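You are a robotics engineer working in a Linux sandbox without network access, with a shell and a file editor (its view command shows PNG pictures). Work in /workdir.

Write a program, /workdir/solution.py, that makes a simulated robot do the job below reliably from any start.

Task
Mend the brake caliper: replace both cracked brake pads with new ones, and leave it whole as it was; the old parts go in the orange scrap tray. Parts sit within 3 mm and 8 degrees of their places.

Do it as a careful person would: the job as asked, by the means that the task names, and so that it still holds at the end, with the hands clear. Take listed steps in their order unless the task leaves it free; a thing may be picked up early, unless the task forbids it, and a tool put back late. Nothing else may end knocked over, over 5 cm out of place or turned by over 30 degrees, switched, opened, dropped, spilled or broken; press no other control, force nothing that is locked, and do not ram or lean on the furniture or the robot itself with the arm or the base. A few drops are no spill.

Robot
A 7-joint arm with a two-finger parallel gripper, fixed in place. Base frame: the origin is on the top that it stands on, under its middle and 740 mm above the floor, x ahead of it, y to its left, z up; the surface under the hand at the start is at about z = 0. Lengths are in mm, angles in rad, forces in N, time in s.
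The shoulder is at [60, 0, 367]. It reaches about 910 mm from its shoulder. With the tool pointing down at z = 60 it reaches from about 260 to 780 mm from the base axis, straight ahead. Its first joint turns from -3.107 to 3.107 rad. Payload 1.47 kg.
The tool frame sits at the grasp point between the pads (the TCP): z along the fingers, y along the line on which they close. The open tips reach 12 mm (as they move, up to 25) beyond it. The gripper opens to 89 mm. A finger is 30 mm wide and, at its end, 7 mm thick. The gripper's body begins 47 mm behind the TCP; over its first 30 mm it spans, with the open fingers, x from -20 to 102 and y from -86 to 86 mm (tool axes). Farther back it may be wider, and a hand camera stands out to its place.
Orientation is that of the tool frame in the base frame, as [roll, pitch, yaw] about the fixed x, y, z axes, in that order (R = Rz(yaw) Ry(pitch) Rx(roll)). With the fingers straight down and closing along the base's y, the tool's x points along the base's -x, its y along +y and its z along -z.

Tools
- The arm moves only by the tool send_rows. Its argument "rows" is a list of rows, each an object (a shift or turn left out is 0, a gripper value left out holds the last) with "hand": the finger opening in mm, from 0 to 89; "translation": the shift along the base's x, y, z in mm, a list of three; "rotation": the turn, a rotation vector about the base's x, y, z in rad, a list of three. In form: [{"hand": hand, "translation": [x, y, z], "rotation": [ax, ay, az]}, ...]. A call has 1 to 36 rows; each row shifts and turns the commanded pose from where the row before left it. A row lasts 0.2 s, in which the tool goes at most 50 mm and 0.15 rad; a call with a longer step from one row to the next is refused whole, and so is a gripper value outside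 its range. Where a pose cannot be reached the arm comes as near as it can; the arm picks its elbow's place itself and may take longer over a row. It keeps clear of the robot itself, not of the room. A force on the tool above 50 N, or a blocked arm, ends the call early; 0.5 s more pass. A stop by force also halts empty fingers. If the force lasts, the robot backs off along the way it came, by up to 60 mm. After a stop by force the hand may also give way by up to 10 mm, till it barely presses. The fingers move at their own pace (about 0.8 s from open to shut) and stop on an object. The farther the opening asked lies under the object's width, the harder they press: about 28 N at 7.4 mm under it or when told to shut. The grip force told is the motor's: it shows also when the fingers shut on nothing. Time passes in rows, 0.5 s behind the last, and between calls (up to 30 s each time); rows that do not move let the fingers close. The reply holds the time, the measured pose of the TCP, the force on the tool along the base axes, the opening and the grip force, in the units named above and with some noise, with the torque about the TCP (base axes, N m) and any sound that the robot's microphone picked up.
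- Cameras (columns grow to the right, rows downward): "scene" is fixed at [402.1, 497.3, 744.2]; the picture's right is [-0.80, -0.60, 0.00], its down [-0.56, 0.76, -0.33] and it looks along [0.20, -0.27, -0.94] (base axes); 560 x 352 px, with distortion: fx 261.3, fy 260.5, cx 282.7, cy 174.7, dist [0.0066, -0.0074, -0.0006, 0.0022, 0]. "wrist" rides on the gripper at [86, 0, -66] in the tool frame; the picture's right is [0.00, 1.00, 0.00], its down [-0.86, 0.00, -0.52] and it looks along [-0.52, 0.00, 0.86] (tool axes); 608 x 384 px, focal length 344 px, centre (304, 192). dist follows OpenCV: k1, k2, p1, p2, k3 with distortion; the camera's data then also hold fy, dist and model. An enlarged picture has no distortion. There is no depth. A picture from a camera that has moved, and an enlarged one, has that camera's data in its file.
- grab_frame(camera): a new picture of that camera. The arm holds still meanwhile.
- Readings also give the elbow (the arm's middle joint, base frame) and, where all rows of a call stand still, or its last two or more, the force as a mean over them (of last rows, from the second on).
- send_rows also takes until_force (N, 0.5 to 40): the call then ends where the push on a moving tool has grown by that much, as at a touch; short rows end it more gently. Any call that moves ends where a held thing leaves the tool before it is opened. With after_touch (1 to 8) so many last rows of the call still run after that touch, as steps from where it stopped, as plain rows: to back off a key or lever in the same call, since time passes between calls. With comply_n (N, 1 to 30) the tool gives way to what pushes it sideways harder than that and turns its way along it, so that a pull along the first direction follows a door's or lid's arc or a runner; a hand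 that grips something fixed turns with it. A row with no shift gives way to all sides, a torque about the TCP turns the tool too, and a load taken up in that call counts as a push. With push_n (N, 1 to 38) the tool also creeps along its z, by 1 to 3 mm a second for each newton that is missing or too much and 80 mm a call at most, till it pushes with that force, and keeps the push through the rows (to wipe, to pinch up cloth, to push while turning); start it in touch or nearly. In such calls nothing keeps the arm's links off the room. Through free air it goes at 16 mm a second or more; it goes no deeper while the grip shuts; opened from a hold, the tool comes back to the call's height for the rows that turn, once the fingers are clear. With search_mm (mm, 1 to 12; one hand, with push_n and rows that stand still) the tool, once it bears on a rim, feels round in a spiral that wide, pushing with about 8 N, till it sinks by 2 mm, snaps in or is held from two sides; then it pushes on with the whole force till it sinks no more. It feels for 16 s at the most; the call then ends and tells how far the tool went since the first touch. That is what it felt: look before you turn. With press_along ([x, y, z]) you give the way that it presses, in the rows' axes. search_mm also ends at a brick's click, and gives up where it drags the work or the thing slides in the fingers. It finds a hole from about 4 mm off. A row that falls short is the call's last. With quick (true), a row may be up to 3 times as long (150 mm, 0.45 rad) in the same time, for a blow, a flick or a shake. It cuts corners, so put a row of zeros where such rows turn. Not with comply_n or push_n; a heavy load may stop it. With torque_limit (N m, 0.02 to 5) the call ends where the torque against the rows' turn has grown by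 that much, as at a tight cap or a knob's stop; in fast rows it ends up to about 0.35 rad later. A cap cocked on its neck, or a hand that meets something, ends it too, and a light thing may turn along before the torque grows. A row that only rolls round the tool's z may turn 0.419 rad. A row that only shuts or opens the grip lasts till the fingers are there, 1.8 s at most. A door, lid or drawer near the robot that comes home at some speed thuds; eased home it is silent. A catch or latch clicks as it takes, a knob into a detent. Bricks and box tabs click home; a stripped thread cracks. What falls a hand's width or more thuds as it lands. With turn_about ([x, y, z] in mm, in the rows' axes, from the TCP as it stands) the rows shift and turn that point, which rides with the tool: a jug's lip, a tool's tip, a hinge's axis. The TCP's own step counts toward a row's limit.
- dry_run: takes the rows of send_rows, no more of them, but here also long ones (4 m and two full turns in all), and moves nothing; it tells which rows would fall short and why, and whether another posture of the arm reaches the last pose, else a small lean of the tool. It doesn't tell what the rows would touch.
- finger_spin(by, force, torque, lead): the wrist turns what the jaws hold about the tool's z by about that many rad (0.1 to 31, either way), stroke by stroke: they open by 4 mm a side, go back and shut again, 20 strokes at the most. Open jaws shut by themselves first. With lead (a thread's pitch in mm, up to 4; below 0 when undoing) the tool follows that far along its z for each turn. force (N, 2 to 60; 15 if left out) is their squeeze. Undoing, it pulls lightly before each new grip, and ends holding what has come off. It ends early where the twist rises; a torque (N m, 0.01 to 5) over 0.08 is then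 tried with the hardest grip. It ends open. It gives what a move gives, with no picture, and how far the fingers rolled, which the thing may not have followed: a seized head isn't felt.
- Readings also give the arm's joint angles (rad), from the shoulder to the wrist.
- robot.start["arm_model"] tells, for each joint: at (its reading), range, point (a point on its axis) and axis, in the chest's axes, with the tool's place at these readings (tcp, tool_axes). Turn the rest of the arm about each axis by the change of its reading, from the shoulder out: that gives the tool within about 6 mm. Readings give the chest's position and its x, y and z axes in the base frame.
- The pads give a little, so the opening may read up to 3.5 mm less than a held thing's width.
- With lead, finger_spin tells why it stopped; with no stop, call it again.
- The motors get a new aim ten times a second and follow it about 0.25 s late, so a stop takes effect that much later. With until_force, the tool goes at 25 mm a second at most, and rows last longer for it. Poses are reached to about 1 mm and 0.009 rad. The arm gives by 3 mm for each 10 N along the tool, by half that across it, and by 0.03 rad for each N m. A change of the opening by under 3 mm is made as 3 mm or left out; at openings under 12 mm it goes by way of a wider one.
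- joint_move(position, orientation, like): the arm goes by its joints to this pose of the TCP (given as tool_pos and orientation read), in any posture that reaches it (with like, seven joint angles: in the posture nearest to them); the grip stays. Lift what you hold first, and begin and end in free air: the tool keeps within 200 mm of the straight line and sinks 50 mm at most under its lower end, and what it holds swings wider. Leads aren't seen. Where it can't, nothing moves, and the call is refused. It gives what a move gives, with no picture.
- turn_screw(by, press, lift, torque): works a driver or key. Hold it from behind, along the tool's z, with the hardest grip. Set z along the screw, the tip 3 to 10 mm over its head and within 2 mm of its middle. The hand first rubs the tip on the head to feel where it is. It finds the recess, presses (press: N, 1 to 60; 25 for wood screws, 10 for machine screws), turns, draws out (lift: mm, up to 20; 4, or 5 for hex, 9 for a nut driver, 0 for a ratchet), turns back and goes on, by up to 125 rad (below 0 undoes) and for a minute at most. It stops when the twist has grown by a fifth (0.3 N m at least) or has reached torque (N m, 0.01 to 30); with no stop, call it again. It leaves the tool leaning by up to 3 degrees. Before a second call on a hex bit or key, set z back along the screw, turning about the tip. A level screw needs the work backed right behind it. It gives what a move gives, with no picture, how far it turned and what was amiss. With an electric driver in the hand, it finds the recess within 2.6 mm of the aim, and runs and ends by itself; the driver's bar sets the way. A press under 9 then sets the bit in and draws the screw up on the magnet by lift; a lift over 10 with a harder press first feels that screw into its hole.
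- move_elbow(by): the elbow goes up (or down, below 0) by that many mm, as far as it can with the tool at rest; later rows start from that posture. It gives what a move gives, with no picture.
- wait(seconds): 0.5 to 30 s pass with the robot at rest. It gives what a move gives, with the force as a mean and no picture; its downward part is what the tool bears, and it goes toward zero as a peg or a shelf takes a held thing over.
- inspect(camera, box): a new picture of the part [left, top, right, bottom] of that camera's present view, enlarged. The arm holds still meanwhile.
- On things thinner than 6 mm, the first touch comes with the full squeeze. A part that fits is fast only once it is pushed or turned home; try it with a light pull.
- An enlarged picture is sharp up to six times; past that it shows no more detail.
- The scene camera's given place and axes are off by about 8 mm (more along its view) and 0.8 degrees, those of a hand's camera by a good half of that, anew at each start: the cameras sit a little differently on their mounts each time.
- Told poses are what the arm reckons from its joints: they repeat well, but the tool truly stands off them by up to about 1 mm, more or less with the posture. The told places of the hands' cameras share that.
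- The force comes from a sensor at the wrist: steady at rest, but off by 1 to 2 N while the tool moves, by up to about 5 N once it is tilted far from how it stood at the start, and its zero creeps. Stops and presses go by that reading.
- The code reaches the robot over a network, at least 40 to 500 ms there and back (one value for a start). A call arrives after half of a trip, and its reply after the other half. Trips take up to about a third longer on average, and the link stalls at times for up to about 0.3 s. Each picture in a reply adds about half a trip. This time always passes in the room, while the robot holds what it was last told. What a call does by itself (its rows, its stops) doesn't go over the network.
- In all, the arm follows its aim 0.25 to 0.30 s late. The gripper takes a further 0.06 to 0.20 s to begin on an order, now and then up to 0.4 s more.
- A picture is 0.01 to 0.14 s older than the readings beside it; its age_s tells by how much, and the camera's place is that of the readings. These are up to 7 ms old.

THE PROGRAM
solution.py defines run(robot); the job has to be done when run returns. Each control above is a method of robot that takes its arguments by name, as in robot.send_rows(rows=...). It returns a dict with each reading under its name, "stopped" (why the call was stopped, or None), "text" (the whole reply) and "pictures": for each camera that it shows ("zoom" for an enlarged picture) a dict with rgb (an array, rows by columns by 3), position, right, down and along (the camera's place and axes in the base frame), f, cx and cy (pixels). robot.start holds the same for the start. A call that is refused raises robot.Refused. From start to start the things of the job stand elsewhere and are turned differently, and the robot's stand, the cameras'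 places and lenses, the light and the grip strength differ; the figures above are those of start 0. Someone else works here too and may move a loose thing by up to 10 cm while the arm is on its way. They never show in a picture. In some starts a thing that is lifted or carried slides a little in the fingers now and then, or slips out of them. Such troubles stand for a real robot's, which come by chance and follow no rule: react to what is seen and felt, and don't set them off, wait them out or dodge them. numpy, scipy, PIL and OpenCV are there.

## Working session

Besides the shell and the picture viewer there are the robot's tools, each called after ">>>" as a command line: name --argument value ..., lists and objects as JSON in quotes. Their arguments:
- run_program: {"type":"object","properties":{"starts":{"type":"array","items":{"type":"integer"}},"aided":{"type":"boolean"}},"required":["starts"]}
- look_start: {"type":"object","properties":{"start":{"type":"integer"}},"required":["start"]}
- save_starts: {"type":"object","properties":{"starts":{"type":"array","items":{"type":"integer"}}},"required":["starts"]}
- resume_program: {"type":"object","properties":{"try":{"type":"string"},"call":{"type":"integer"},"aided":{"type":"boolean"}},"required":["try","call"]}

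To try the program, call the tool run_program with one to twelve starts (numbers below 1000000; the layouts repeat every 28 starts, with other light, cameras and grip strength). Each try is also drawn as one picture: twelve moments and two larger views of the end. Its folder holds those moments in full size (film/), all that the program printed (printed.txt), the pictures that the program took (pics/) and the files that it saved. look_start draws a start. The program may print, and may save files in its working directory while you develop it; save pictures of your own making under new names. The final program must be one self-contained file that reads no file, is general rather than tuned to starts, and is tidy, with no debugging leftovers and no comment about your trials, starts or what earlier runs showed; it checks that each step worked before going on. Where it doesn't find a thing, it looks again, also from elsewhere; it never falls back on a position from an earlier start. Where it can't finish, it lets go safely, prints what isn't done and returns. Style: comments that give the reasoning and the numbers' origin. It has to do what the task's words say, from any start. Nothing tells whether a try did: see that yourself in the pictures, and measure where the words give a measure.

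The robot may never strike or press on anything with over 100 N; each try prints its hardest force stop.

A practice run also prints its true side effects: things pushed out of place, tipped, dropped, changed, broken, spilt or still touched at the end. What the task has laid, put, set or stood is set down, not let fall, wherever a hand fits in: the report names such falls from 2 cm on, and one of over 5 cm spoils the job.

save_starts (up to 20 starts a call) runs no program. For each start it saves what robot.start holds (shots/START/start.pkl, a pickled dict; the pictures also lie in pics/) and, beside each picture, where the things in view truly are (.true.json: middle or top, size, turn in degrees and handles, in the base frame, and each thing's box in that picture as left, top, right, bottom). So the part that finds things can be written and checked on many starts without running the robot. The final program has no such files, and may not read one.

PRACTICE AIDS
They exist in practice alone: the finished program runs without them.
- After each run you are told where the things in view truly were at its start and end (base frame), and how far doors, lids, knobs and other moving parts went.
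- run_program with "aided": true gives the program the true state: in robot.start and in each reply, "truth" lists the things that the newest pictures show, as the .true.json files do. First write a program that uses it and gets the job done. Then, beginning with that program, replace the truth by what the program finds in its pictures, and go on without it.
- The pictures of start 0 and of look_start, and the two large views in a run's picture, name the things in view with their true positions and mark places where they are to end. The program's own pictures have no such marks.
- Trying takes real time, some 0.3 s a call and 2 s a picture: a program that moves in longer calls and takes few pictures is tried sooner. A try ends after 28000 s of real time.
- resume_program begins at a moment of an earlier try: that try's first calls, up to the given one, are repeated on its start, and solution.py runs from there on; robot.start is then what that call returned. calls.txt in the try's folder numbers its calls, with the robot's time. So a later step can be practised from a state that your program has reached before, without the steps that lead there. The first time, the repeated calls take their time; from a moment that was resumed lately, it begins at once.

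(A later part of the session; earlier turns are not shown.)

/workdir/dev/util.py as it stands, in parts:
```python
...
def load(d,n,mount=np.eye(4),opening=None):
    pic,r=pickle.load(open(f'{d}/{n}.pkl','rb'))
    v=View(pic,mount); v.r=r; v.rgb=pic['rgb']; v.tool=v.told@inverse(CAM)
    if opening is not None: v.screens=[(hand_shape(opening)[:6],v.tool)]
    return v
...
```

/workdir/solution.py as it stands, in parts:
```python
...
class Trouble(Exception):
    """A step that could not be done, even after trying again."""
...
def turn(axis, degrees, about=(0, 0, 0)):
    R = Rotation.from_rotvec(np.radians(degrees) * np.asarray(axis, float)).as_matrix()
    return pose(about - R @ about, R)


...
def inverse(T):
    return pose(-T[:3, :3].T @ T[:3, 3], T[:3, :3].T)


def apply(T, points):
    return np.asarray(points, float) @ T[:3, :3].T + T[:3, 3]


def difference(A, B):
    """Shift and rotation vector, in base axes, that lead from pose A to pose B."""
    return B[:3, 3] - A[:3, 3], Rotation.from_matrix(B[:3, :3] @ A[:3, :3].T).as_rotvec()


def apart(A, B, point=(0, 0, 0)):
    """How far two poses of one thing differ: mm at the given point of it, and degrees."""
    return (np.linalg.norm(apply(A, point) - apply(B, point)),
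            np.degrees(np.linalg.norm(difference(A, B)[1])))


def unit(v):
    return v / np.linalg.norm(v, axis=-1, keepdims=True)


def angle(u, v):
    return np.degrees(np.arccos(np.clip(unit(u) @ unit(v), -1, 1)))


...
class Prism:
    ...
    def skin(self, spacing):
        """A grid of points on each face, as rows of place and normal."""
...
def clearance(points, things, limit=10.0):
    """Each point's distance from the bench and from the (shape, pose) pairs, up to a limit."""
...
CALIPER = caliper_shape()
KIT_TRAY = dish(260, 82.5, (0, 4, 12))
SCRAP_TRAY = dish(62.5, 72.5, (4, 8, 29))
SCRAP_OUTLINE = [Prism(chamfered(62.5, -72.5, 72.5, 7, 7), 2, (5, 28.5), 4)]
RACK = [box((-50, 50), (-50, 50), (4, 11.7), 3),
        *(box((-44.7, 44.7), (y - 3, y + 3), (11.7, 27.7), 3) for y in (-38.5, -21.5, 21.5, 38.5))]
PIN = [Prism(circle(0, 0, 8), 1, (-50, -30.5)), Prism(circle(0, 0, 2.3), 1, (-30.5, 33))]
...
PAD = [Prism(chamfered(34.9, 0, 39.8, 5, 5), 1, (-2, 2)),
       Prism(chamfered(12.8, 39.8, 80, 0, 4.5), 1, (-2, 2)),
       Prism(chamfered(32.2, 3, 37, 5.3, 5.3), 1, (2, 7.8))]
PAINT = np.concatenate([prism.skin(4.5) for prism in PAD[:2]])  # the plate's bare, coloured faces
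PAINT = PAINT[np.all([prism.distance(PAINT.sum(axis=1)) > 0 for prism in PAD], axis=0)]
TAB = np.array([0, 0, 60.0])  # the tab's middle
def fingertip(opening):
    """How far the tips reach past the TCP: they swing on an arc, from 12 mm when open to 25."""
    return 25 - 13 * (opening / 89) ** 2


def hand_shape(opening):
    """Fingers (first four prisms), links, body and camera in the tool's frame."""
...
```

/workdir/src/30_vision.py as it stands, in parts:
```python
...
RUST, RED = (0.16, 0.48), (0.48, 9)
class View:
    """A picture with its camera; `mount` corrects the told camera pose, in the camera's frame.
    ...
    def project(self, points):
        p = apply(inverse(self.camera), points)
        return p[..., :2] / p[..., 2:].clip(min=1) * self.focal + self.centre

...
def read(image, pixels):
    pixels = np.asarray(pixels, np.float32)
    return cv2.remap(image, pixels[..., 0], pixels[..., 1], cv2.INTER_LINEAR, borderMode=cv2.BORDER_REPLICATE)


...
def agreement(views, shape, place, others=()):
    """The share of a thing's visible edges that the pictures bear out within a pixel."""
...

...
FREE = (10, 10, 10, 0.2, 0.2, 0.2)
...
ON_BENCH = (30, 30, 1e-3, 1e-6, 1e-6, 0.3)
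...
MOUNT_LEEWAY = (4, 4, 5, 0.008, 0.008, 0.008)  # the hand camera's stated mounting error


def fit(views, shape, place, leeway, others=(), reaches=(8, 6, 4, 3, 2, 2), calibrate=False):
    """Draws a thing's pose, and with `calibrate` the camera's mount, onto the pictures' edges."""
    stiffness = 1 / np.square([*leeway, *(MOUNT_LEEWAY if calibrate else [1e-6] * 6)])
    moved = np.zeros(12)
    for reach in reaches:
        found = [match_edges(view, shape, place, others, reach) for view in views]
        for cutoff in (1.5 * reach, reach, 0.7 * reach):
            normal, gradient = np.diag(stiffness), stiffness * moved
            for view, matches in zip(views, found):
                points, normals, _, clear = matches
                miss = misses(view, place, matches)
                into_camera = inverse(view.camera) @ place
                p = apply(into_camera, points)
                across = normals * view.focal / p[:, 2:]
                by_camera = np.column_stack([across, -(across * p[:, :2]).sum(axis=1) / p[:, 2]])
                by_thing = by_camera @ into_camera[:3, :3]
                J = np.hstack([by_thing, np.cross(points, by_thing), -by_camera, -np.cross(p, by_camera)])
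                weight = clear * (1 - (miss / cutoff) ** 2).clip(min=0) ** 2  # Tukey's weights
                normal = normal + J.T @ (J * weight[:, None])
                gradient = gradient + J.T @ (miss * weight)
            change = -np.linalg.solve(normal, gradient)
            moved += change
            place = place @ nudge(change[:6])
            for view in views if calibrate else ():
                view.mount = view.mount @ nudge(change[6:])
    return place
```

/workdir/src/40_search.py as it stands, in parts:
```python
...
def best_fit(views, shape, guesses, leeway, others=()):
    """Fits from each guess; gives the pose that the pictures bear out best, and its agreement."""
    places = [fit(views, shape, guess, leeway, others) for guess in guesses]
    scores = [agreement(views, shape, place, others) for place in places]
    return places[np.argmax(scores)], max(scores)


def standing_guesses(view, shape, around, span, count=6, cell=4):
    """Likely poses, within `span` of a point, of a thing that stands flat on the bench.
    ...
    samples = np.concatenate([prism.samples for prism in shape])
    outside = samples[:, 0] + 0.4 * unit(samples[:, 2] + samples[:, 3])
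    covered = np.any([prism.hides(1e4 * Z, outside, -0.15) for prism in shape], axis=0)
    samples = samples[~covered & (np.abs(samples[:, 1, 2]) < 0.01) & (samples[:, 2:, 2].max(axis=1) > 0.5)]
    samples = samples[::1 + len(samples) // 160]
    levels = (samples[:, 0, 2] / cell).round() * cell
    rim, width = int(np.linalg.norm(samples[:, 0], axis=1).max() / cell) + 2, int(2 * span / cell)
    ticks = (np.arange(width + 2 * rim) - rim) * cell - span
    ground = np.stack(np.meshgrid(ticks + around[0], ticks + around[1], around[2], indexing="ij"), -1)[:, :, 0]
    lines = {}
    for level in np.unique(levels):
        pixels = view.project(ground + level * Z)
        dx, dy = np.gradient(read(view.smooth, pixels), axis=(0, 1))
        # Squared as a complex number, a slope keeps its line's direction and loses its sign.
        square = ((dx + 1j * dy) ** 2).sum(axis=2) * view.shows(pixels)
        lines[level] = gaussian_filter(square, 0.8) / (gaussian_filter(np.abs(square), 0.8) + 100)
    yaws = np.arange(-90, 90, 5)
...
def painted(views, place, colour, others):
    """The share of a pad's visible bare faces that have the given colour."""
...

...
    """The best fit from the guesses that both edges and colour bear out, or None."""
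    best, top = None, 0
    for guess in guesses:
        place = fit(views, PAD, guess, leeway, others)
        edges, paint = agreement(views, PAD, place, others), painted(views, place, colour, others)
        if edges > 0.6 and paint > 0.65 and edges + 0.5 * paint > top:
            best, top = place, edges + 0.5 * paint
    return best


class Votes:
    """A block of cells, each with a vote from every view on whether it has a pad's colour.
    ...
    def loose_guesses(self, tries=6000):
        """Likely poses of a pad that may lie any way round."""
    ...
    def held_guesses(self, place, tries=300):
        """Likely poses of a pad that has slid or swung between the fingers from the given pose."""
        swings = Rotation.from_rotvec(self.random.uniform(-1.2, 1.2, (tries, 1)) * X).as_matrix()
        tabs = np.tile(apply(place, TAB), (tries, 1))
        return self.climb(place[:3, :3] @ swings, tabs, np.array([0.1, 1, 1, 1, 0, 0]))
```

```bash
cd /workdir && python - <<'EOF'
s=open('src/30_vision.py').read()
a=s.index('ON_BENCH = '); b=s.index('def fit(')
s=s[:a]+'''# How freely a fit may shift (mm) and turn (rad) a thing, for a miss of one pixel at one sample.
FREE = (10, 10, 10, 0.2, 0.2, 0.2)
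UPRIGHT = (30, 30, 30, 1e-6, 1e-6, 0.3)
ON_BENCH = (30, 30, 1e-3, 1e-6, 1e-6, 0.3)
IN_SLOT = (1, 1, 0.05, 0.01, 0.002, 0.005)
MOUNT_LEEWAY = (4, 4, 5, 0.008, 0.008, 0.008)  # the hand camera's stated mounting error


'''+s[b:]
open('src/30_vision.py','w').write(s)
s=open('src/40_search.py').read()
s=s.replace("def match_pad(views, guesses, colour, others):","def match_pad(views, guesses, colour, others, leeway=FREE):").replace("fit(views, PAD, guess, FREE, others)","fit(views, PAD, guess, leeway, others)")
s=s.replace("ticks + around[1], 0, indexing","ticks + around[1], around[2], indexing")
open('src/40_search.py','w').write(s)
EOF
cat > src/50_arm.py <<'EOF'
# ---------------------------------------------------------------- the arm

DOWN = pose(rotation=[[0, 1, 0], [1, 0, 0], [0, 0, -1]])  # closing along x, the camera on the +y side


class Slipped(Exception):
    """What the fingers held has left them."""


class Arm:
    def __init__(self, robot):
        self.robot, self.reading = robot, robot.start
        # Rows add to the commanded pose, which the arm follows only to about 1 mm. Counting from
        # the measured pose would add that error up, so the commanded one is kept here.
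        self.aim = self.pose
        self.mount = np.eye(4)  # the hand camera's error, once it is measured
        self.held_width = 0

    @property
    def pose(self):
        return pose(self.reading["tool_pos"], Rotation.from_euler("xyz", self.reading["orientation"]).as_matrix())

    def take_in(self, reply):
        self.reading = reply
        if reply["opening"] < self.held_width - 6:  # well beyond the 3.5 mm that the pads give
            self.held_width, self.aim = 0, self.pose
            raise Slipped

    def posture(self, goal):
        """Joint angles for a tool pose with the elbow up, where it is clear of the bench."""
        start, model = self.robot.start, self.robot.start["arm_model"]
        chest = pose(start["chest position"], np.transpose(start["chest axes"]))
        bearing = np.arctan2(*(goal[:3, 3] - apply(chest, model["point"][0]))[1::-1])
        roll = (bearing - np.arctan2(-goal[0, 1], goal[1, 1])) % (2 * np.pi) - np.pi
        angles = np.array([bearing, -0.1, 0, 2.2, 0, 1.1, roll])  # a bent arm, hand down
        for _ in range(40):
            link, axes, points = chest, [], []
            for axis, point, change in zip(unit(np.array(model["axis"])), model["point"], angles - model["at"]):
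                axes.append(link[:3, :3] @ axis)
                points.append(apply(link, point))
                link = link @ turn(axis, np.degrees(change), point)
            tool = link @ pose(model["tcp"], np.transpose(model["tool_axes"]))
            way, spin = difference(tool, goal)
            # 300 mm weigh as much as a radian; the last row keeps the third joint at zero.
            J = np.vstack([np.cross(axes, tool[:3, 3] - points).T / 300, np.transpose(axes), np.eye(7)[2]])
            step = np.linalg.solve(J.T @ J + 1e-4 * np.eye(7), J.T @ [*way / 300, *spin, -angles[2]])
            angles += step / max(1, np.abs(step).max() / 0.3)
        angles[6] = (angles[6] + np.pi) % (2 * np.pi) - np.pi
        return angles

    def travel(self, goal):
        """A move through free air, by the joints, which also unwinds the wrist."""
        self.take_in(self.robot.joint_move(position=goal[:3, 3].tolist(), like=self.posture(goal).tolist(),
                                           orientation=Rotation.from_matrix(goal[:3, :3]).as_euler("xyz").tolist()))
        self.aim = goal
        if apart(self.pose, goal)[0] > 8:
            self.aim = self.pose
            raise Trouble(f"the arm was stopped on its way ({self.reading['stopped']})")

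    def move(self, goal, touch=None):
        """A straight move; with `touch` (N) a slow one that ends at that push. True if it got there."""
        way, spin = difference(self.aim, goal)
        stride, twist = (4, 0.05) if touch else (40, 0.13)  # per row of 0.2 s
        count = min(36, 1 + int(max(np.linalg.norm(way) / stride, np.linalg.norm(spin) / twist)))
        rows = [{"translation": (way / count).tolist(), "rotation": (spin / count).tolist()}] * count
        self.take_in(self.robot.send_rows(rows=rows, **({"until_force": touch} if touch else {})))
        part = 1
        if self.reading["stopped"]:  # the command then stays on its line, as far as the tool got
            part = np.clip(difference(self.aim, self.pose)[0] @ way / (way @ way + 1e-9), 0, 1)
        self.aim = pose(self.aim[:3, 3] + part * way, Rotation.from_rotvec(part * spin).as_matrix() @ self.aim[:3, :3])
        if max(apart(self.aim, self.pose)) > 4:
            self.aim = self.pose
            return False
        return not self.reading["stopped"]

    def shift(self, way, touch=None):
        return self.move(pose(way) @ self.aim, touch)

    def rise(self, height):
        if self.aim[2, 3] < height - 1:
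            self.shift((height - self.aim[2, 3]) * Z)

    def open(self, width):
        self.held_width = 0
        self.take_in(self.robot.send_rows(rows=[{"hand": width}] * 3))

    def grip(self, width):
        """Shuts the fingers; True if they stop on something of about that width."""
        self.open(0)
        if abs(self.reading["opening"] - width) < 3.5:
            self.held_width = self.reading["opening"]
        return self.held_width > 0

    def view(self, enlarge=None):
        """A picture from the hand's camera, or the enlarged part of it around the given points."""
        self.take_in(self.robot.wait(seconds=0.5))  # a picture is up to 0.14 s older than its pose
        screens = [(hand_shape(self.reading["opening"])[:6], self.pose)]
        view = View(self.robot.grab_frame(camera="wrist")["pictures"]["wrist"], self.mount, screens)
        if enlarge is None:
            return view
        pixels = view.project(enlarge)
        half = view.size * np.clip(((np.ptp(pixels, axis=0) + 30) / view.size).max(), 0.4, 0.9) / 2
        middle = ((pixels.min(axis=0) + pixels.max(axis=0)) / 2).clip(half, view.size - half)
        reply = self.robot.inspect(camera="wrist", box=[int(edge) for edge in (*middle - half, *middle + half)])
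        return View(reply["pictures"]["zoom"], self.mount, screens)


# ---------------------------------------------------------------- grips

TAB_WIDTH, HEAD_WIDTH = 26, 16
SPREAD = 12  # the fingers open this much wider than what they take or let go
PIN_GRIP = shift(0, -48, 16) @ DOWN  # in the pin's frame: clear of the ear and above the piston caps


def swing_of(held):
    """Degrees by which a held pad (its pose in the tool's frame) points towards the camera's side."""
    return np.degrees(np.arctan2(-held[0, 2], -held[2, 2]))


def plan_grip(place, things, camera_side, swing_sign):
    """A tool pose that takes a pad by the two edges of its tab and touches nothing else.

    The edges are used because a finger does not fit between two tabs. A standing pad is taken in
    line with the tool, the camera towards `camera_side`. A lying one is taken from above, so that
    it sticks out of the fingers on the side that `swing_sign` gives.
    """
    edge = np.array([(0, y, z) for y in (-1.5, -0.5, 0.5, 1.5) for z in range(48, 77, 2)])
    tip, options = fingertip(TAB_WIDTH), []
    for swing, flip in product(range(-110, 111, 10), (0, 180)):
        # 4 mm towards its back, the 30 mm wide fingers stay 5 mm off the neighbouring pad.
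        frame = shift(0, -4, TAB[2]) @ turn(X, swing) @ DOWN @ turn(Z, flip)
        axes = (place @ frame)[:3, :3].T
        lean = angle(axes[2], -Z)
        if lean > 40 or (swing_sign * swing_of(inverse(frame)) if swing else axes[0] @ camera_side) < 0:
            continue
        for aside, depth in product(range(-20, 21, 4), range(-12, 16)):
            tool = frame @ shift(aside, 0, depth - tip)
            x, _, z = apply(inverse(tool), edge).T
            covered = np.mean((np.abs(x) < 15) & (z < tip))  # the share of the edge that is held
            cost = lean / 150 + 0.2 * (swing != 0) + (abs(aside) + abs(depth - 13)) / 200 - covered
            options += [(cost, place @ tool)] if covered > 0.2 else []
    hand = hand_shape(TAB_WIDTH + SPREAD)
    points = np.concatenate([prism.corners for prism in hand] + [prism.skin(4)[:, 0] for prism in hand[:4]]
                            + [prism.skin(10)[:, 0] for prism in hand[4:]])
    points = points[points[:, 2] > -80]
    best, lowest = None, np.inf
    for cost, tool in sorted(options, key=lambda option: option[0]):
        if cost >= lowest:
            break
        room = clearance(apply(tool, points), things, 3).min()
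        if room > 0.5 and cost + (3 - room) / 10 < lowest:
            best, lowest = tool, cost + (3 - room) / 10
    if best is None:
        raise Trouble("a pad lies where the fingers cannot get at its tab")
    return best


EOF
cat > src/60_job.py <<'EOF'
# ---------------------------------------------------------------- the job

CRUISE = 225  # TCP height at which a held pad (72 mm below it) clears the tabs (118 mm) with room to slide
DRAWN = 48.5  # drawn out so far, the pin frees both pads and still rests in the front ear
TRIES = 5


def pin_pose(drawn, level=False):
    """The pin in the caliper's frame. Resting in the front ear alone, it droops by its play."""
    return turn(X, 0 if level or drawn < 22 else 3.8, (0, -21.5, 90)) @ shift(0, -drawn, 89.8)


def facing_in(side, y, z, lean=0):
    """A pad that stands on the front (-1) or back (1) side, its lining towards the middle."""
    return turn(Z, 90 + 90 * side) @ shift(0, -y, z) @ turn(X, -lean)


class Pad:
    def __init__(self, colour, side, place):
        self.colour, self.side = colour, side
        self.place = place    # where it was last seen, or left the fingers
        self.at_rest = True   # whether it is known to be there


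class Job:
    def __init__(self, robot):
        self.arm = Arm(robot)
        self.kit = np.eye(4)
        self.rack = self.scrap = None
        self.drawn = 0
        self.old, self.new = {}, {}

    # ------------------------------------------------------------ what is where

    @property
    def pads(self):
        return [*self.old.values(), *self.new.values()]

    def seat(self, side):
        """Where a pad rests in the caliper; the lining's weight tips it inwards."""
        return self.kit @ facing_in(side, 10.9, 38, 1.2)

    def things(self, *but):
        """(shape, pose) of all that is known to stand about, but for the given shapes and pads."""
        fixed = [(CALIPER, self.kit), (KIT_TRAY, self.kit), (PIN, self.kit @ pin_pose(self.drawn)),
                 (RACK, self.rack), (SCRAP_TRAY, self.scrap)]
        return ([(shape, place) for shape, place in fixed if place is not None and shape not in but]
                + [(PAD, pad.place) for pad in self.pads if pad.at_rest and pad not in but])

    def hover(self, spot, yaw=0, back=0, height=CRUISE):
        """Goes above a spot, square to the caliper, and `back` mm off it on the camera's side."""
        self.arm.rise(min(height, CRUISE))
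        self.arm.travel(pose((*spot[:2], height), self.kit[:3, :3]) @ turn(Z, yaw) @ DOWN @ shift(back, 0, 0))

    def look_round(self, spot):
        """Views of a spot from all four sides, as far as the arm gets there."""
        views = []
        for yaw in (90, 180, 270, 0):
            try:
                self.hover(spot, yaw, 40)
            except self.arm.robot.Refused:
                continue
            views.append(self.arm.view())
        return views

    def find_kit(self):
        """Surveys the bench from above: first ahead, then to both sides and farther out."""
        self.arm.open(89)  # open fingers hide the least
        for bearing, reach, yaw in ((0, 300, 0), (30, 380, 75), (-30, 380, -75), (0, 520, 180), (0, 520, 0)):
            self.kit = np.eye(4)
            self.hover(apply(turn(Z, bearing), (reach, 0, 0)), 90 + yaw, 0, 350)
            view = self.arm.view()
            ahead = apply(self.arm.pose, (-200, 0, 0)) * (1, 1, 0)
            self.kit, score = best_fit([view], CALIPER, standing_guesses(view, CALIPER, ahead, 420), UPRIGHT)
            if score > 0.55 and self.measure_kit():
                break
        else:
            raise Trouble("the caliper was not found")
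        self.old = {side: Pad(RUST, side, self.seat(side)) for side in (-1, 1)}
        # The kit is laid out in a row, the rack and the scrap tray 185 mm from the caliper.
        self.scrap, self.rack = self.kit @ shift(185, 0, 0), self.kit @ shift(-185, 0, 0)
        self.new = {side: Pad(RED, side, self.rack @ facing_in(side, 33, 12, 2.1)) for side in (-1, 1)}

    def measure_kit(self):
        """Fits the caliper and the camera's mount at once: as the hand turns, only the latter turns along."""
        views = self.look_round(self.kit[:3, 3])
        if len(views) < 3:
            return False
        for reaches in ((14, 12, 10, 8, 6, 4), (4, 3, 2, 2)):
            pads = [(PAD, self.seat(side)) for side in (-1, 1)]
            self.kit = fit(views, CALIPER, self.kit, UPRIGHT, pads, reaches, calibrate=True)
        if agreement(views, CALIPER, self.kit, pads) < 0.65:
            return False
        # Only the pin's head tells the front from the back.
        self.kit = max((self.kit, self.kit @ turn(Z, 180)),
                       key=lambda kit: agreement(views, PIN[:1], kit @ pin_pose(0), [(CALIPER, kit), *pads]))
        self.arm.mount = views[0].mount
        self.hover(self.kit[:3, 3], 0, -10, 175)  # a near view ties the result to the working posture
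        views.append(self.arm.view())
        self.kit = fit(views, CALIPER, self.kit, UPRIGHT, pads, (3, 2, 2), calibrate=True)
        self.arm.mount = views[0].mount
        return True

    def find_loose(self, shape, place, others):
        """Where the rack or the scrap tray stands now, or None: someone may have moved it."""
        found, top = None, 0.55
        for yaw, back, height in ((0, 20, CRUISE), (0, 90, 350), (180, 90, 350)):
            self.hover(place[:3, 3], yaw, back, height)
            view = self.arm.view()
            if self.arm.held_width:
                view.screens.append((PAD, self.arm.pose @ self.held))
            guesses = [place, *standing_guesses(view, shape, place[:3, 3], 140, 4)]
            best, score = best_fit([view], shape, guesses, ON_BENCH, others)
            if score > top:
                found, top = best, score
            if top > 0.7:
                break
        # Both look the same after half a turn; the nearer of the two readings is kept.
        return found if found is None or apart(found, place)[1] < 90 else found @ turn(Z, 180)

    def find_rack(self):
        rack = self.find_loose(RACK, self.rack, self.things(RACK))
        if rack is not None:
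            for pad in self.new.values():
                if np.abs(apply(inverse(self.rack) @ pad.place, TAB / 2)[:2]).max() < 50:  # it goes along
                    pad.place = rack @ inverse(self.rack) @ pad.place
            self.rack = rack

    def find_pin(self):
        """Measures how far the pin is drawn out, from above its head or else from the side."""
        for yaw, back in ((0, 15), (90, 0), (270, 0)):
            self.hover(apply(self.kit, (0, -50, 0)), yaw, back, 190)
            view, others = self.arm.view(), self.things(PIN)
            guesses = [self.kit @ pin_pose(drawn) for drawn in range(0, 60, 4)]
            place, score = best_fit([view], PIN, guesses, (1, 10, 1e-3, 1e-6, 1e-6, 0.02), others)
            if score > 0.6:
                self.drawn = -(inverse(self.kit) @ place)[1, 3]
                return
        raise Trouble("the pin is not in the caliper")

    def search(self, pad, spot):
        """The pose of a pad that lies any way round within 110 mm of a spot, or None."""
        views, others = self.look_round(spot), self.things(pad)
        if len(views) < 2:
            return None
        alike = [(PAD, other.place) for other in self.pads
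                 if other.at_rest and other is not pad and other.colour == pad.colour]
        alike += [(SCRAP_TRAY, self.scrap)] if pad.colour == RUST else []
        low = np.array([spot[0] - 110, spot[1] - 110, -6])
        guesses = Votes(views, pad.colour, others, alike, low, low + (220, 220, 170)).loose_guesses()
        return match_pad(views, guesses, pad.colour, others)

    def find_pad(self, pad):
        """Looks where the pad should stand, then all round that place, then farther afield."""
        spot = apply(pad.place, TAB / 2)
        self.hover(spot, 0, 20, 200)
        place = match_pad([self.arm.view()], [pad.place], pad.colour, self.things(pad), IN_SLOT)
        # Behind the kit the search goes less far, as the leaflet stands there.
        for offset in ((0, 0), (0, -140), (140, 0), (-140, 0), (0, 80), (140, -140), (-140, -140)):
            if place is None:
                place = self.search(pad, spot + self.kit[:3, :2] @ offset)
        if place is None:
            raise Trouble("a pad was not found")
        pad.place, pad.at_rest = place, True

    def find_held(self, pad):
        """Measures how the pad sits in the fingers, in which it may have slid or swung."""
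        view = self.arm.view()
        place, low = self.arm.pose @ self.held, apply(self.arm.pose, (0, 0, 25)) - 90
        guesses = [place, *Votes([view], pad.colour, [], [], low, low + 180).held_guesses(place)]
        place = match_pad([view], guesses, pad.colour, [])
        if place is not None:
            close = self.arm.view(apply(place, PAINT[:, 0]))
            self.held = inverse(self.arm.pose) @ fit([close], PAD, place, FREE, reaches=(4, 3, 2, 2))
        return place is not None

    def seated(self, pad):
        """Within the task's 3 mm and 8 degrees, with some reserve for the measurement."""
        distance, degrees = apart(pad.place, self.seat(pad.side), TAB)
        return distance < 2.5 and degrees < 5

    # ------------------------------------------------------------ handling pads

    def take(self, tool, width):
        """Comes in along the fingers, feeling its way, and grips. False if the thing isn't held."""
        arm, before = self.arm, tool @ shift(0, 0, -35)
        arm.open(width + SPREAD)
        if apart(arm.aim, tool)[1] > 15:
            arm.rise(CRUISE)
            arm.travel(pose((*before[:2, 3], CRUISE), tool[:3, :3]))
        arm.move(pose((*before[:2, 3], max(before[2, 3], 155)), tool[:3, :3]))  # the tips clear all tabs
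        if arm.move(before, touch=5) and not arm.move(tool, touch=5):
            arm.shift(-2 * tool[:3, 2])  # off what it touched, as the tips reach farther when they shut
        if apart(arm.pose, tool)[0] < 5 and arm.grip(width):
            return True
        self.let_go(width)
        return False

    def let_go(self, width):
        self.arm.open(width + SPREAD)
        self.arm.shift(40 * Z)

    def pick(self, pad, swing_sign):
        """Lifts a pad to cruising height. False if it isn't held or won't come."""
        if not self.take(plan_grip(pad.place, self.things(), self.kit[:3, 1], swing_sign), TAB_WIDTH):
            return False
        start = self.arm.aim
        self.held = inverse(self.arm.pose) @ pad.place
        if not self.arm.shift(50 * Z, touch=8):  # a slot is 40 mm deep, and a pad weighs 1.2 N
            self.arm.move(start, touch=8)
            self.let_go(TAB_WIDTH)
            return False
        pad.at_rest = False
        self.arm.rise(CRUISE)
        return True

    def straighten(self):
        """Swings a pad that sticks out sideways into line with the fingers.

        Held by its thin edges it pivots under a push of about 3 N. So its lower edge is set
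        against the caliper's end face, and the grip goes round that edge until both are upright.
        """
        swing = -swing_of(self.held)
        length = apply(inverse(self.held), (0, 0, 20))[2]  # from the lower edge to the fingertips
        pivot = apply(self.held, (0, 0, length))
        wall = 55 + (8 if self.held[1, 0] < 0 else 2)  # the lining or the back meets the face
        slant = min(swing, 40)

        def tool(part, away=0):
            # 10 mm off the middle, the fingers miss the bleed nipple.
            return (self.kit @ shift(wall + away, -10, 50) @ turn(Y, part * slant) @ shift(0, 0, length)
                    @ turn(Y, -part * swing) @ turn(Z, -90) @ DOWN @ pose(-pivot))

        self.hover(tool(1, 15)[:3, 3], -90)
        self.arm.move(shift(0, 0, 60) @ tool(1, 15))
        for goal in (tool(1, 15), *(tool(part) for part in np.linspace(1, 0, 6))):
            if not self.arm.move(goal, touch=10):
                break
        self.arm.shift(15 * self.kit[:3, 0])
        self.arm.rise(CRUISE)

    def lay_in_scrap(self, pad):
        """Sets the held pad's lower edge on the tray's floor, the pad nearly flat, and lets go."""
        self.hover(self.kit[:3, 3])
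        self.find_held(pad)
        scrap = self.find_loose(SCRAP_OUTLINE, self.scrap, self.things(SCRAP_TRAY))
        if scrap is None:
            raise Trouble("the scrap tray was not found")
        self.scrap = scrap
        # The second pad's body comes to lie on the first one's tab, 40 mm on.
        edge = scrap @ shift(0, 35 - 20 * pad.side, 14)
        face = turn(Z, 0 if self.held[1, 0] > 0 else 180)
        tool = edge @ turn(X, np.clip(swing_of(self.held), 60, 90)) @ face @ inverse(self.held)
        self.hover(tool[:3, 3])
        if not self.arm.move(shift(0, 0, 40) @ tool):
            raise Trouble("the arm does not reach into the scrap tray")
        self.arm.move(shift(0, 0, -15) @ tool, touch=3)
        self.let_go(TAB_WIDTH)
        pad.place = edge @ turn(X, 90) @ face

    def lower_into_slot(self, pad):
        """Lowers the held pad to its seat; where it catches, lifts it, looks and tries beside that."""
        for aside in (0, 1, -1, 2, -2):
            seat = self.kit @ facing_in(pad.side, 10.2 - aside, 38)
            self.arm.travel(shift(0, 0, CRUISE - 110) @ seat @ inverse(self.held))
            self.find_held(pad)
            tool = seat @ inverse(self.held)
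            self.arm.move(shift(0, 0, 88) @ tool)  # its lower edge is now just above the other tab
            self.arm.move(shift(0, 0, -3) @ tool, touch=5)
            short = self.arm.pose[2, 3] - tool[2, 3]
            # With 12 mm left it is deep in its slot: it has slid in the grip or will slide home.
            if short < 12:
                self.let_go(TAB_WIDTH)
                pad.place = self.seat(pad.side)
                return
            self.arm.shift(50 * Z, touch=15)
            self.arm.rise(CRUISE)
        raise Trouble("a new pad does not go into its slot")

    def after_slip(self, pad):
        if not pad.at_rest:
            pad.place = self.arm.pose @ self.held
        self.arm.rise(CRUISE)
        self.arm.open(TAB_WIDTH + SPREAD)

    # ------------------------------------------------------------ the steps

    def draw_pin(self):
        """Draws the pin until both pads are free, and leaves it resting in the front ear."""
        for _ in range(TRIES):
            self.find_pin()
            if self.drawn > DRAWN - 2:
                return
            if self.take(self.kit @ pin_pose(self.drawn) @ PIN_GRIP, HEAD_WIDTH):
                with suppress(Slipped):
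                    if self.arm.move(self.kit @ pin_pose(DRAWN, level=True) @ PIN_GRIP, touch=38):
                        self.arm.move(self.kit @ pin_pose(DRAWN) @ PIN_GRIP, touch=5)
                self.let_go(HEAD_WIDTH)
        raise Trouble("the pin does not come out")

    def scrap_pad(self, side):
        pad = self.old[side]
        for _ in range(TRIES):
            self.find_pad(pad)
            try:
                if self.pick(pad, 1):
                    self.lay_in_scrap(pad)
                    self.hover(self.scrap[:3, 3], 0, 20); self.arm.view()
                    return
            except Slipped:
                self.after_slip(pad)
        raise Trouble("a cracked pad could not be brought to the scrap tray")

    def fit_pad(self, side):
        pad = self.new[side]
        self.find_rack()
        for _ in range(TRIES):
            self.find_pad(pad)
            if self.seated(pad):
                return
            try:
                if self.pick(pad, -1):
                    for _ in range(3):
                        if swing_of(self.held) < -15:
                            self.straighten()
                            self.held = turn(Y, -swing_of(self.held), (0, 0, 20)) @ self.held
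                            self.hover(self.kit[:3, 3])
                            self.find_held(pad)
                    self.lower_into_slot(pad)
            except Slipped:
                self.after_slip(pad)
        raise Trouble("a new pad could not be seated")

    def push_pin(self):
        """Pushes the pin home. The far ear leaves it 0.5 mm, so where it catches it tries beside that."""
        for _ in range(TRIES):
            self.find_pin()
            if self.drawn < 1.5:
                return
            if not self.take(self.kit @ pin_pose(self.drawn) @ PIN_GRIP, HEAD_WIDTH):
                continue
            with suppress(Slipped):
                drawn = self.drawn
                for x, z in ((0, 0), (0, -1), (0, 1), (1, 0), (-1, 0), (0, -2), (1, -1), (-1, -1), (0, 2)):
                    line = self.kit @ shift(0.8 * x, 0, 0.8 * z)
                    self.arm.move(line @ pin_pose(drawn, level=True) @ PIN_GRIP)
                    self.arm.move(line @ pin_pose(-3) @ PIN_GRIP, touch=8)
                    left = -(inverse(self.kit) @ self.arm.pose @ inverse(PIN_GRIP))[1, 3]
                    if left < 2.5:
                        break
                    drawn = min(left + 4, DRAWN)
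            self.let_go(HEAD_WIDTH)
        raise Trouble("the pin does not go home")

    def check(self):
        for pad in self.new.values():
            self.find_pad(pad)
            if not self.seated(pad):
                raise Trouble("a new pad is not in its place")

    def withdraw(self):
        """Sets down whatever is still held and takes the hand clear."""
        with suppress(Slipped):
            if self.arm.held_width:
                self.arm.shift((30 - self.arm.aim[2, 3]) * Z, touch=4)
                self.let_go(self.arm.held_width)
        self.arm.rise(CRUISE + 50)


def run(robot):
    job = Job(robot)
    steps = [("find the caliper", job.find_kit),
             ("draw the pin", job.draw_pin),
             ("put the front cracked pad in the scrap tray", lambda: job.scrap_pad(-1)),
             ("put the back cracked pad in the scrap tray", lambda: job.scrap_pad(1)),
             ("fit the front new pad", lambda: job.fit_pad(-1)),
             ("fit the back new pad", lambda: job.fit_pad(1)),
             ("push the pin home", job.push_pin),
             ("check the caliper", job.check)]
    for done, (_, step) in enumerate(steps):
        try:
            step()
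        except (Trouble, robot.Refused) as reason:
            print(f"Stopped: {reason}. Not done: {'; '.join(name for name, _ in steps[done:])}.")
            break
    else:
        print("Done: both pads are replaced, the pin is home and the cracked pads are in the scrap tray.")
    job.withdraw()
EOF
cat > dev/harness.py <<'EOF'


# ======== practice harness (never part of the final program)
import pickle, traceback, time
np.set_printoptions(precision=1,suppress=True,linewidth=200)
_LOG=None
def log(*x):
    global _LOG
    if _LOG is None: _LOG=open('log.txt','w')
    _LOG.write(' '.join(' '.join(str(i) for i in x).split())+'\n'); _LOG.flush()
def _six(T): d,r=difference(np.eye(4),T); return np.r_[d,np.degrees(r)]
_J=[]
def _k(T): return _six(inverse(_J[0].kit)@T)
class Spy:
    def __init__(s,r): s.r=r; s.start=r.start; s.Refused=r.Refused; s.n=0; s.seen={}; s.last=r.start
    def truth(s,l):
        for t in l.get('truth') or []:
            if any(n in t['name'] for n in ('pad','scrap','caliper','rack')):
                k=(tuple(t['centre']),t['yaw'],t['tilt'])
                if k not in s.seen.setdefault(t['name'],[])[-3:]:
                    s.seen[t['name']].append(k); log('   TRUE',t['name'],apply(inverse(_J[0].kit),t['centre']),t['yaw'],t['tilt'])
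    def __getattr__(s,name):
        def call(**kw):
            s.n+=1
            try: l=HOOK(s,name,kw) or getattr(s.r,name)(**kw)
            except s.Refused as e: log(s.n,name,'REFUSED',e); raise
            if name in('grab_frame','inspect'):
                pic=l['pictures']['zoom' if name=='inspect' else 'wrist']; j=_J[0]
                pickle.dump((pic,dict(truth=l.get('truth'),mount=j.arm.mount,kit=j.kit,tool=j.arm.pose,opening=j.arm.reading['opening'],rack=j.rack,scrap=j.scrap,drawn=j.drawn,
                    held=getattr(j,'held',None),pads=[(p.colour,p.side,p.place,p.at_rest) for p in j.pads])),open('p%03d.pkl'%s.n,'wb'))
                log(s.n,name)
            elif name!='wait':
                T=pose(l['tool_pos'],Rotation.from_euler('xyz',l['orientation']).as_matrix())
                log(s.n,name[:5],'t%.0f'%l['clock'],_k(T@inverse(DOWN)),'F',_J[0].kit[:3,:3].T@l['force'],'op',l['opening'],'touch=%s'%kw['until_force'] if 'until_force' in kw else '',(l['stopped'] or '')[:34],l.get('sound') or '')
            s.truth(l)
            if 'tool_pos' in l: s.last=l
            return l
        return call
def HOOK(s,name,kw): return None
def _wrap(name,show):
    f=globals()[name]
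    def g(*a,**k):
        t=time.process_time(); r=f(*a,**k); log('  >',name,show(r,*a),'%.1fs'%(time.process_time()-t)); return r
    globals()[name]=g
_wrap('best_fit',lambda r,v,S,*a:([n for n in('CALIPER','RACK','SCRAP_OUTLINE','PIN','PAD') if globals()[n] is S],str(_k(r[0])),'%.2f'%r[1]))
_wrap('match_pad',lambda r,v,g,c,o,*a:None if r is None else (str(_k(r)),str(apply(inverse(_J[0].kit)@r,(0,3,40))),'%.2f %.2f'%(agreement(v,PAD,r,o),painted(v,r,c,o))))
_wrap('plan_grip',lambda r,p,*a:(str(_k(r@inverse(DOWN))),'tip in pad',str(apply(inverse(p)@r,(0,0,24))),round(swing_of(inverse(r)@p))))
def _meth(name):
    f=getattr(Job,name)
    def g(self,*a,**k):
        if not _J: _J.append(self)
        log('==',name)
        r=f(self,*a,**k)
        if name=='measure_kit': log('  kit',_six(self.kit),'mount',_six(self.arm.mount),r)
        if name=='find_held': log('  held',r,apply(inverse(self.held),(0,0,24)),'swing %.1f'%swing_of(self.held))
        return r
    setattr(Job,name,g)
for _n in 'find_kit measure_kit find_pin search find_pad find_held pick straighten lay_in_scrap lower_into_slot after_slip draw_pin scrap_pad fit_pad push_pin check withdraw find_rack'.split():
    if hasattr(Job,_n): _meth(_n)
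_run=run
def run(robot):
    try: _run(Spy(robot))
    except Exception: log(traceback.format_exc()); print(traceback.format_exc()[-600:])
EOF
cat > build.sh <<'EOF'
#!/bin/sh
# build.sh [extra files]: the program, with practice files behind it if given
cd /workdir && cat src/*.py "$@" > solution.py && python -c "import solution"
EOF
chmod +x build.sh; ./build.sh dev/harness.py
```

```text
(no output)
```

>>> run_program --starts '[1]' --aided true

```text
start 1: the program ran to its end; ended at 1 s after 1 calls; force stops 0; side effects: none; picture: runs/011_start1/film.png
truly, at the start (base frame, mm): new brake pad middle [235.0, 201.0, 52.0], turned 0.0 degrees; new brake pad middle [235.0, 259.0, 52.0], turned 180.0 degrees; pad pin middle [420.0, 222.0, 90.0], turned 0.0 degrees; cracked brake pad middle [420.0, 223.0, 78.0], turned 0.0 degrees; cracked brake pad middle [420.0, 237.0, 78.0], turned 180.0 degrees; scrap top [605.0, 230.0, 8.0], turned 0.0 degrees; pad rack middle [235.0, 230.0, 16.0], turned 0.0 degrees; brake caliper middle [420.0, 230.0, 51.0], turned 0.0 degrees; leaflet middle [460.0, 449.0, 133.0], turned -7.0 degrees; grey job tray middle [420.0, 230.0, 6.0], turned 0.0 degrees; yellow cloth middle [8.0, 316.0, 23.0], its own corners [[-89.0, 282.0, 1.0], [9.0, 366.0, 1.0], [121.0, 286.0, 1.0], [87.0, 313.0, 19.0]], 18% lying open
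truly, at the end (base frame, mm): new brake pad middle [235.0, 201.0, 52.0], turned 0.0 degrees; new brake pad middle [235.0, 259.0, 52.0], turned 180.0 degrees; pad pin middle [420.0, 222.0, 90.0], turned 0.0 degrees; cracked brake pad middle [420.0, 223.0, 78.0], turned 0.0 degrees; cracked brake pad middle [420.0, 237.0, 78.0], turned 180.0 degrees; scrap top [605.0, 230.0, 8.0], turned 0.0 degrees; pad rack middle [235.0, 230.0, 16.0], turned 0.0 degrees; brake caliper middle [420.0, 230.0, 51.0], turned 0.0 degrees; leaflet middle [460.0, 449.0, 133.0], turned -7.0 degrees; grey job tray middle [420.0, 230.0, 6.0], turned 0.0 degrees; yellow cloth middle [8.0, 316.0, 23.0], its own corners [[-89.0, 282.0, 1.0], [9.0, 366.0, 1.0], [121.0, 286.0, 1.0], [87.0, 313.0, 19.0]], 18% lying open
.py", line 1019, in run
    step()
    ~~~~^^
  File "solution.py", line 1078, in g
    r=f(self,*a,**k)
  File "solution.py", line 705, in find_kit
    self.arm.open(89)  # open fingers hide the least
    ~~~~~~~~~~~~~^^^^
  File "solution.py", line 565, in open
    self.take_in(self.robot.send_rows(rows=[{"hand": width}] * 3))
                 ~~~~~~~~~~~~~~~~~~~~^^^^^^^^^^^^^^^^^^^^^^^^^^^^
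  File "solution.py", line 1060, in call
    s.truth(l)
    ~~~~~~~^^^
  File "solution.py", line 1044, in truth
    k=(tuple(t['centre']),t['yaw'],t['tilt'])
             ~^^^^^^^^^^
KeyError: 'centre'
```

```bash
cd /workdir && sed -i "s/^                k=(tuple(t\['centre'\]),t\['yaw'\],t\['tilt'\])/                t={'centre':t.get('top'),'tilt':0,'yaw':0,**t}; k=(tuple(t['centre']),t['yaw'],t['tilt'])/" dev/harness.py && python -c "
import pickle
print([t for t in pickle.load(open('runs/010_start0/survey.pkl','rb'))[1]['truth'] if 'centre' not in t])" && ./build.sh dev/harness.py
```

```text
[{'name': 'scrap', 'top': [605.0, 230.0, 8.0], 'size': [119.0, 139.0], 'yaw': 0.0}]
```

>>> run_program --starts '[1]' --aided true

```text
start 1: the program ran to its end; ended at 41 s after 28 calls; force stops 0; side effects: bc pin is still touched; picture: runs/012_start1/film.png
truly, at the start (base frame, mm): new brake pad middle [235.0, 201.0, 52.0], turned 0.0 degrees; new brake pad middle [235.0, 259.0, 52.0], turned 180.0 degrees; pad pin middle [420.0, 222.0, 90.0], turned 0.0 degrees; cracked brake pad middle [420.0, 223.0, 78.0], turned 0.0 degrees; cracked brake pad middle [420.0, 237.0, 78.0], turned 180.0 degrees; scrap top [605.0, 230.0, 8.0], turned 0.0 degrees; pad rack middle [235.0, 230.0, 16.0], turned 0.0 degrees; brake caliper middle [420.0, 230.0, 51.0], turned 0.0 degrees; leaflet middle [460.0, 449.0, 133.0], turned -7.0 degrees; grey job tray middle [420.0, 230.0, 6.0], turned 0.0 degrees; yellow cloth middle [8.0, 316.0, 23.0], its own corners [[-89.0, 282.0, 1.0], [9.0, 366.0, 1.0], [121.0, 286.0, 1.0], [87.0, 313.0, 19.0]], 18% lying open
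truly, at the end (base frame, mm): new brake pad middle [235.0, 201.0, 52.0], turned 0.0 degrees; new brake pad middle [235.0, 259.0, 52.0], turned 180.0 degrees; pad pin middle [420.0, 222.0, 90.0], turned 0.0 degrees; cracked brake pad middle [420.0, 223.0, 78.0], turned 0.0 degrees; cracked brake pad middle [420.0, 237.0, 78.0], turned 180.0 degrees; scrap top [605.0, 230.0, 8.0], turned 0.0 degrees; brake caliper middle [420.0, 230.0, 51.0], turned 0.0 degrees; grey job tray middle [420.0, 230.0, 6.0], turned 0.0 degrees; pad rack middle [235.0, 230.0, 16.0], turned 0.0 degrees; orange scrap tray middle [605.0, 230.0, 17.0], turned 0.0 degrees; leaflet middle [460.0, 449.0, 133.0], turned -7.0 degrees; adjuster nut middle [780.0, 36.0, 13.0], turned 0.0 degrees; inner release ramp middle [806.0, 97.0, 12.0], turned 155.0 degrees; yellow cloth middle [8.0, 316.0, 23.0], its own corners [[-89.0, 282.0, 1.0], [9.0, 366.0, 1.0], [121.0, 286.0, 1.0], [87.0, 313.0, 19.0]], 18% lying open; finned derby cover middle [855.0, 227.0, 14.0], turned -160.0 degrees
Traceback (most recent call last):
  File "solution.py", line 1087, in run
    try: _run(Spy(robot))
         ~~~~^^^^^^^^^^^^
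  File "solution.py", line 1019, in run
    step()
    ~~~~^^
  File "solution.py", line 1078, in g
    r=f(self,*a,**k)
  File "solution.py", line 932, in draw_pin
    with suppress(Slipped):
         ^^^^^^^^
NameError: name 'suppress' is not defined
```

```bash
cd /workdir && cut -c1-170 runs/012_start1/log.txt | grep -v grab_frame
```

```text
== find_kit
1 send_ t1 [266.8 282.8 314.1 0. -0. 90. ] F [0. 0. 0.] op 88.8
TRUE new brake pad [235. 201. 52.] 0.0 2
TRUE new brake pad [235. 259. 52.] 180.0 2
TRUE pad pin [420. 222. 90.] 0.0 90
TRUE cracked brake pad [420. 223. 78.] 0.0 1
TRUE cracked brake pad [420. 237. 78.] 180.0 1
TRUE scrap [605. 230. 8.] 0.0 0
TRUE pad rack [235. 230. 16.] 0.0 0
TRUE brake caliper [420. 230. 51.] 0.0 0
2 joint t3 [300.1 -0.7 350. -0. -0.2 89.7] F [0.1 0.2 0. ] op 88.8
> best_fit (['CALIPER'], '[414.1 228.9 11. 0. 0. -0.1]', '0.79') 0.2s
== measure_kit
5 joint t7 [-40.4 0.3 214.2 -0.2 -0. 90.1] F [0.1 0. 0.1] op 88.8
TRUE orange scrap tray [190.9 1.5 6. ] 0.0 0
8 joint t15 [ 0.1 -39.7 213.8 0.1 0. -179.9] F [-0.1 0.3 -0. ] op 88.8
11 joint t19 [ 39.9 -0.2 213.9 -0.2 0. -90.2] F [-0.2 -0. 0.1] op 88.8
14 joint t23 [ -0.6 39.9 214.3 -0.2 0.2 0. ] F [ 0.1 0. -0.1] op 88.8
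17 joint t26 [ 0.2 -10.6 170.8 -0.1 0.1 0.1] F [0.1 0.1 0.1] op 88.8
kit [420.1 230.1 2.7 -0. 0. -0. ] mount [-0.1 2.3 10. 0.2 0.1 -0.1] True
== draw_pin
== find_pin
20 send_ t29 [ -0.3 -10.1 187.4 -0.1 0.1 0.4] F [-0.2 0.1 0. ] op 88.8
21 joint t30 [ -0.2 -34.8 187.4 -0.1 0.1 0. ] F [-0.1 -0. 0.1] op 88.8
> best_fit (['PIN'], '[-0.7 0.4 89.8 -0. -0. 0.6]', '0.87') 0.3s
24 send_ t34 [ 0.3 -35. 187.2 -0.1 0.1 0. ] F [-0.1 -0.1 0.1] op 28.4
25 send_ t35 [ 0.3 -47.7 152.5 -0.1 0.1 0. ] F [-0.2 -0. -0.3] op 28.0
26 send_ t36 [ 0.4 -47.9 141. -0.1 0.1 0. ] F [-0.1 -0. -0.1] op 28.0 touch=5
27 send_ t39 [ -0.2 -47.7 105.4 -0.1 0.1 0. ] F [-0.1 -0. 0.2] op 28.0 touch=5
28 send_ t40 [ -0.2 -47.8 105.3 -0.1 0.1 0. ] F [ 0.1 -0.1 0.3] op 16.0
Traceback (most recent call last): File "solution.py", line 1087, in run try: _run(Spy(robot)) ~~~~^^^^^^^^^^^^ File "solution.py", line 1019, in run step() ~~~~^^ File "
```

```bash
cd /workdir && python - <<'EOF'
import json,glob
zs=[]
for s in range(30):
    z=set()
    for f in glob.glob(f'shots/{s}/pics/*.true.json'):
        for t in json.load(open(f))['things']:
            if t['name'] in('brake caliper','grey job tray'): z.add((t.get('middle') or t.get('centre'))[2])
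    zs.append(sorted(z))
print(zs)
s=open('src/60_job.py').read()
s=s.replace("""        views = self.look_round(self.kit[:3, 3])
        if len(views) < 3:""","""        self.kit[2, 3] = 0  # it stands on the bench, so a height seen for it is the camera's error
        views = self.look_round(self.kit[:3, 3])
        if len(views) < 3:""").replace("self.kit, UPRIGHT, pads","self.kit, ON_BENCH, pads")
open('src/60_job.py','w').write(s)
EOF
sed -i '1i from contextlib import suppress\nfrom itertools import product\n' src/10_geometry.py; ./build.sh dev/harness.py
```

```text
[[6.0, 51.0], [6.0, 51.0], [6.0, 51.0], [6.0, 51.0], [6.0, 51.0], [6.0, 51.0], [6.0, 51.0], [6.0, 51.0], [6.0, 51.0], [6.0, 51.0], [6.0, 51.0], [6.0, 51.0], [6.0, 51.0], [51.0], [6.0, 51.0], [], [6.0, 51.0], [6.0, 51.0], [6.0, 51.0], [6.0, 51.0], [6.0, 51.0], [6.0, 51.0], [51.0], [6.0, 51.0], [6.0, 51.0], [6.0, 51.0], [6.0, 51.0], [6.0, 51.0], [51.0], [6.0, 51.0]]
```

>>> run_program --starts '[1]' --aided true

```text
start 1: the program ran to its end; ended at 245 s after 172 calls; force stops 0; side effects: none; picture: runs/013_start1/film.png
truly, at the start (base frame, mm): new brake pad middle [235.0, 201.0, 52.0], turned 0.0 degrees; new brake pad middle [235.0, 259.0, 52.0], turned 180.0 degrees; pad pin middle [420.0, 222.0, 90.0], turned 0.0 degrees; cracked brake pad middle [420.0, 223.0, 78.0], turned 0.0 degrees; cracked brake pad middle [420.0, 237.0, 78.0], turned 180.0 degrees; scrap top [605.0, 230.0, 8.0], turned 0.0 degrees; pad rack middle [235.0, 230.0, 16.0], turned 0.0 degrees; brake caliper middle [420.0, 230.0, 51.0], turned 0.0 degrees; leaflet middle [460.0, 449.0, 133.0], turned -7.0 degrees; grey job tray middle [420.0, 230.0, 6.0], turned 0.0 degrees; yellow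 cloth middle [8.0, 316.0, 23.0], its own corners [[-89.0, 282.0, 1.0], [9.0, 366.0, 1.0], [121.0, 286.0, 1.0], [87.0, 313.0, 19.0]], 18% lying open
truly, at the end (base frame, mm): new brake pad middle [420.0, 223.0, 78.0], turned 0.0 degrees; new brake pad middle [420.0, 238.0, 78.0], turned -180.0 degrees; pad pin middle [420.0, 222.0, 90.0], turned 0.0 degrees; cracked brake pad middle [604.0, 245.0, 13.0], turned -1.0 degrees; cracked brake pad middle [607.0, 202.0, 17.0], turned 179.0 degrees; scrap top [605.0, 230.0, 8.0], turned 0.0 degrees; brake caliper middle [420.0, 230.0, 51.0], turned 0.0 degrees; leaflet middle [460.0, 449.0, 133.0], turned -7.0 degrees; grey job tray middle [420.0, 230.0, 6.0], turned 0.0 degrees; pad rack middle [235.0, 230.0, 16.0], turned 0.0 degrees; orange scrap tray middle [605.0, 230.0, 17.0], turned 0.0 degrees
Done: both pads are replaced, the pin is home and the cracked pads are in the scrap tray.
```

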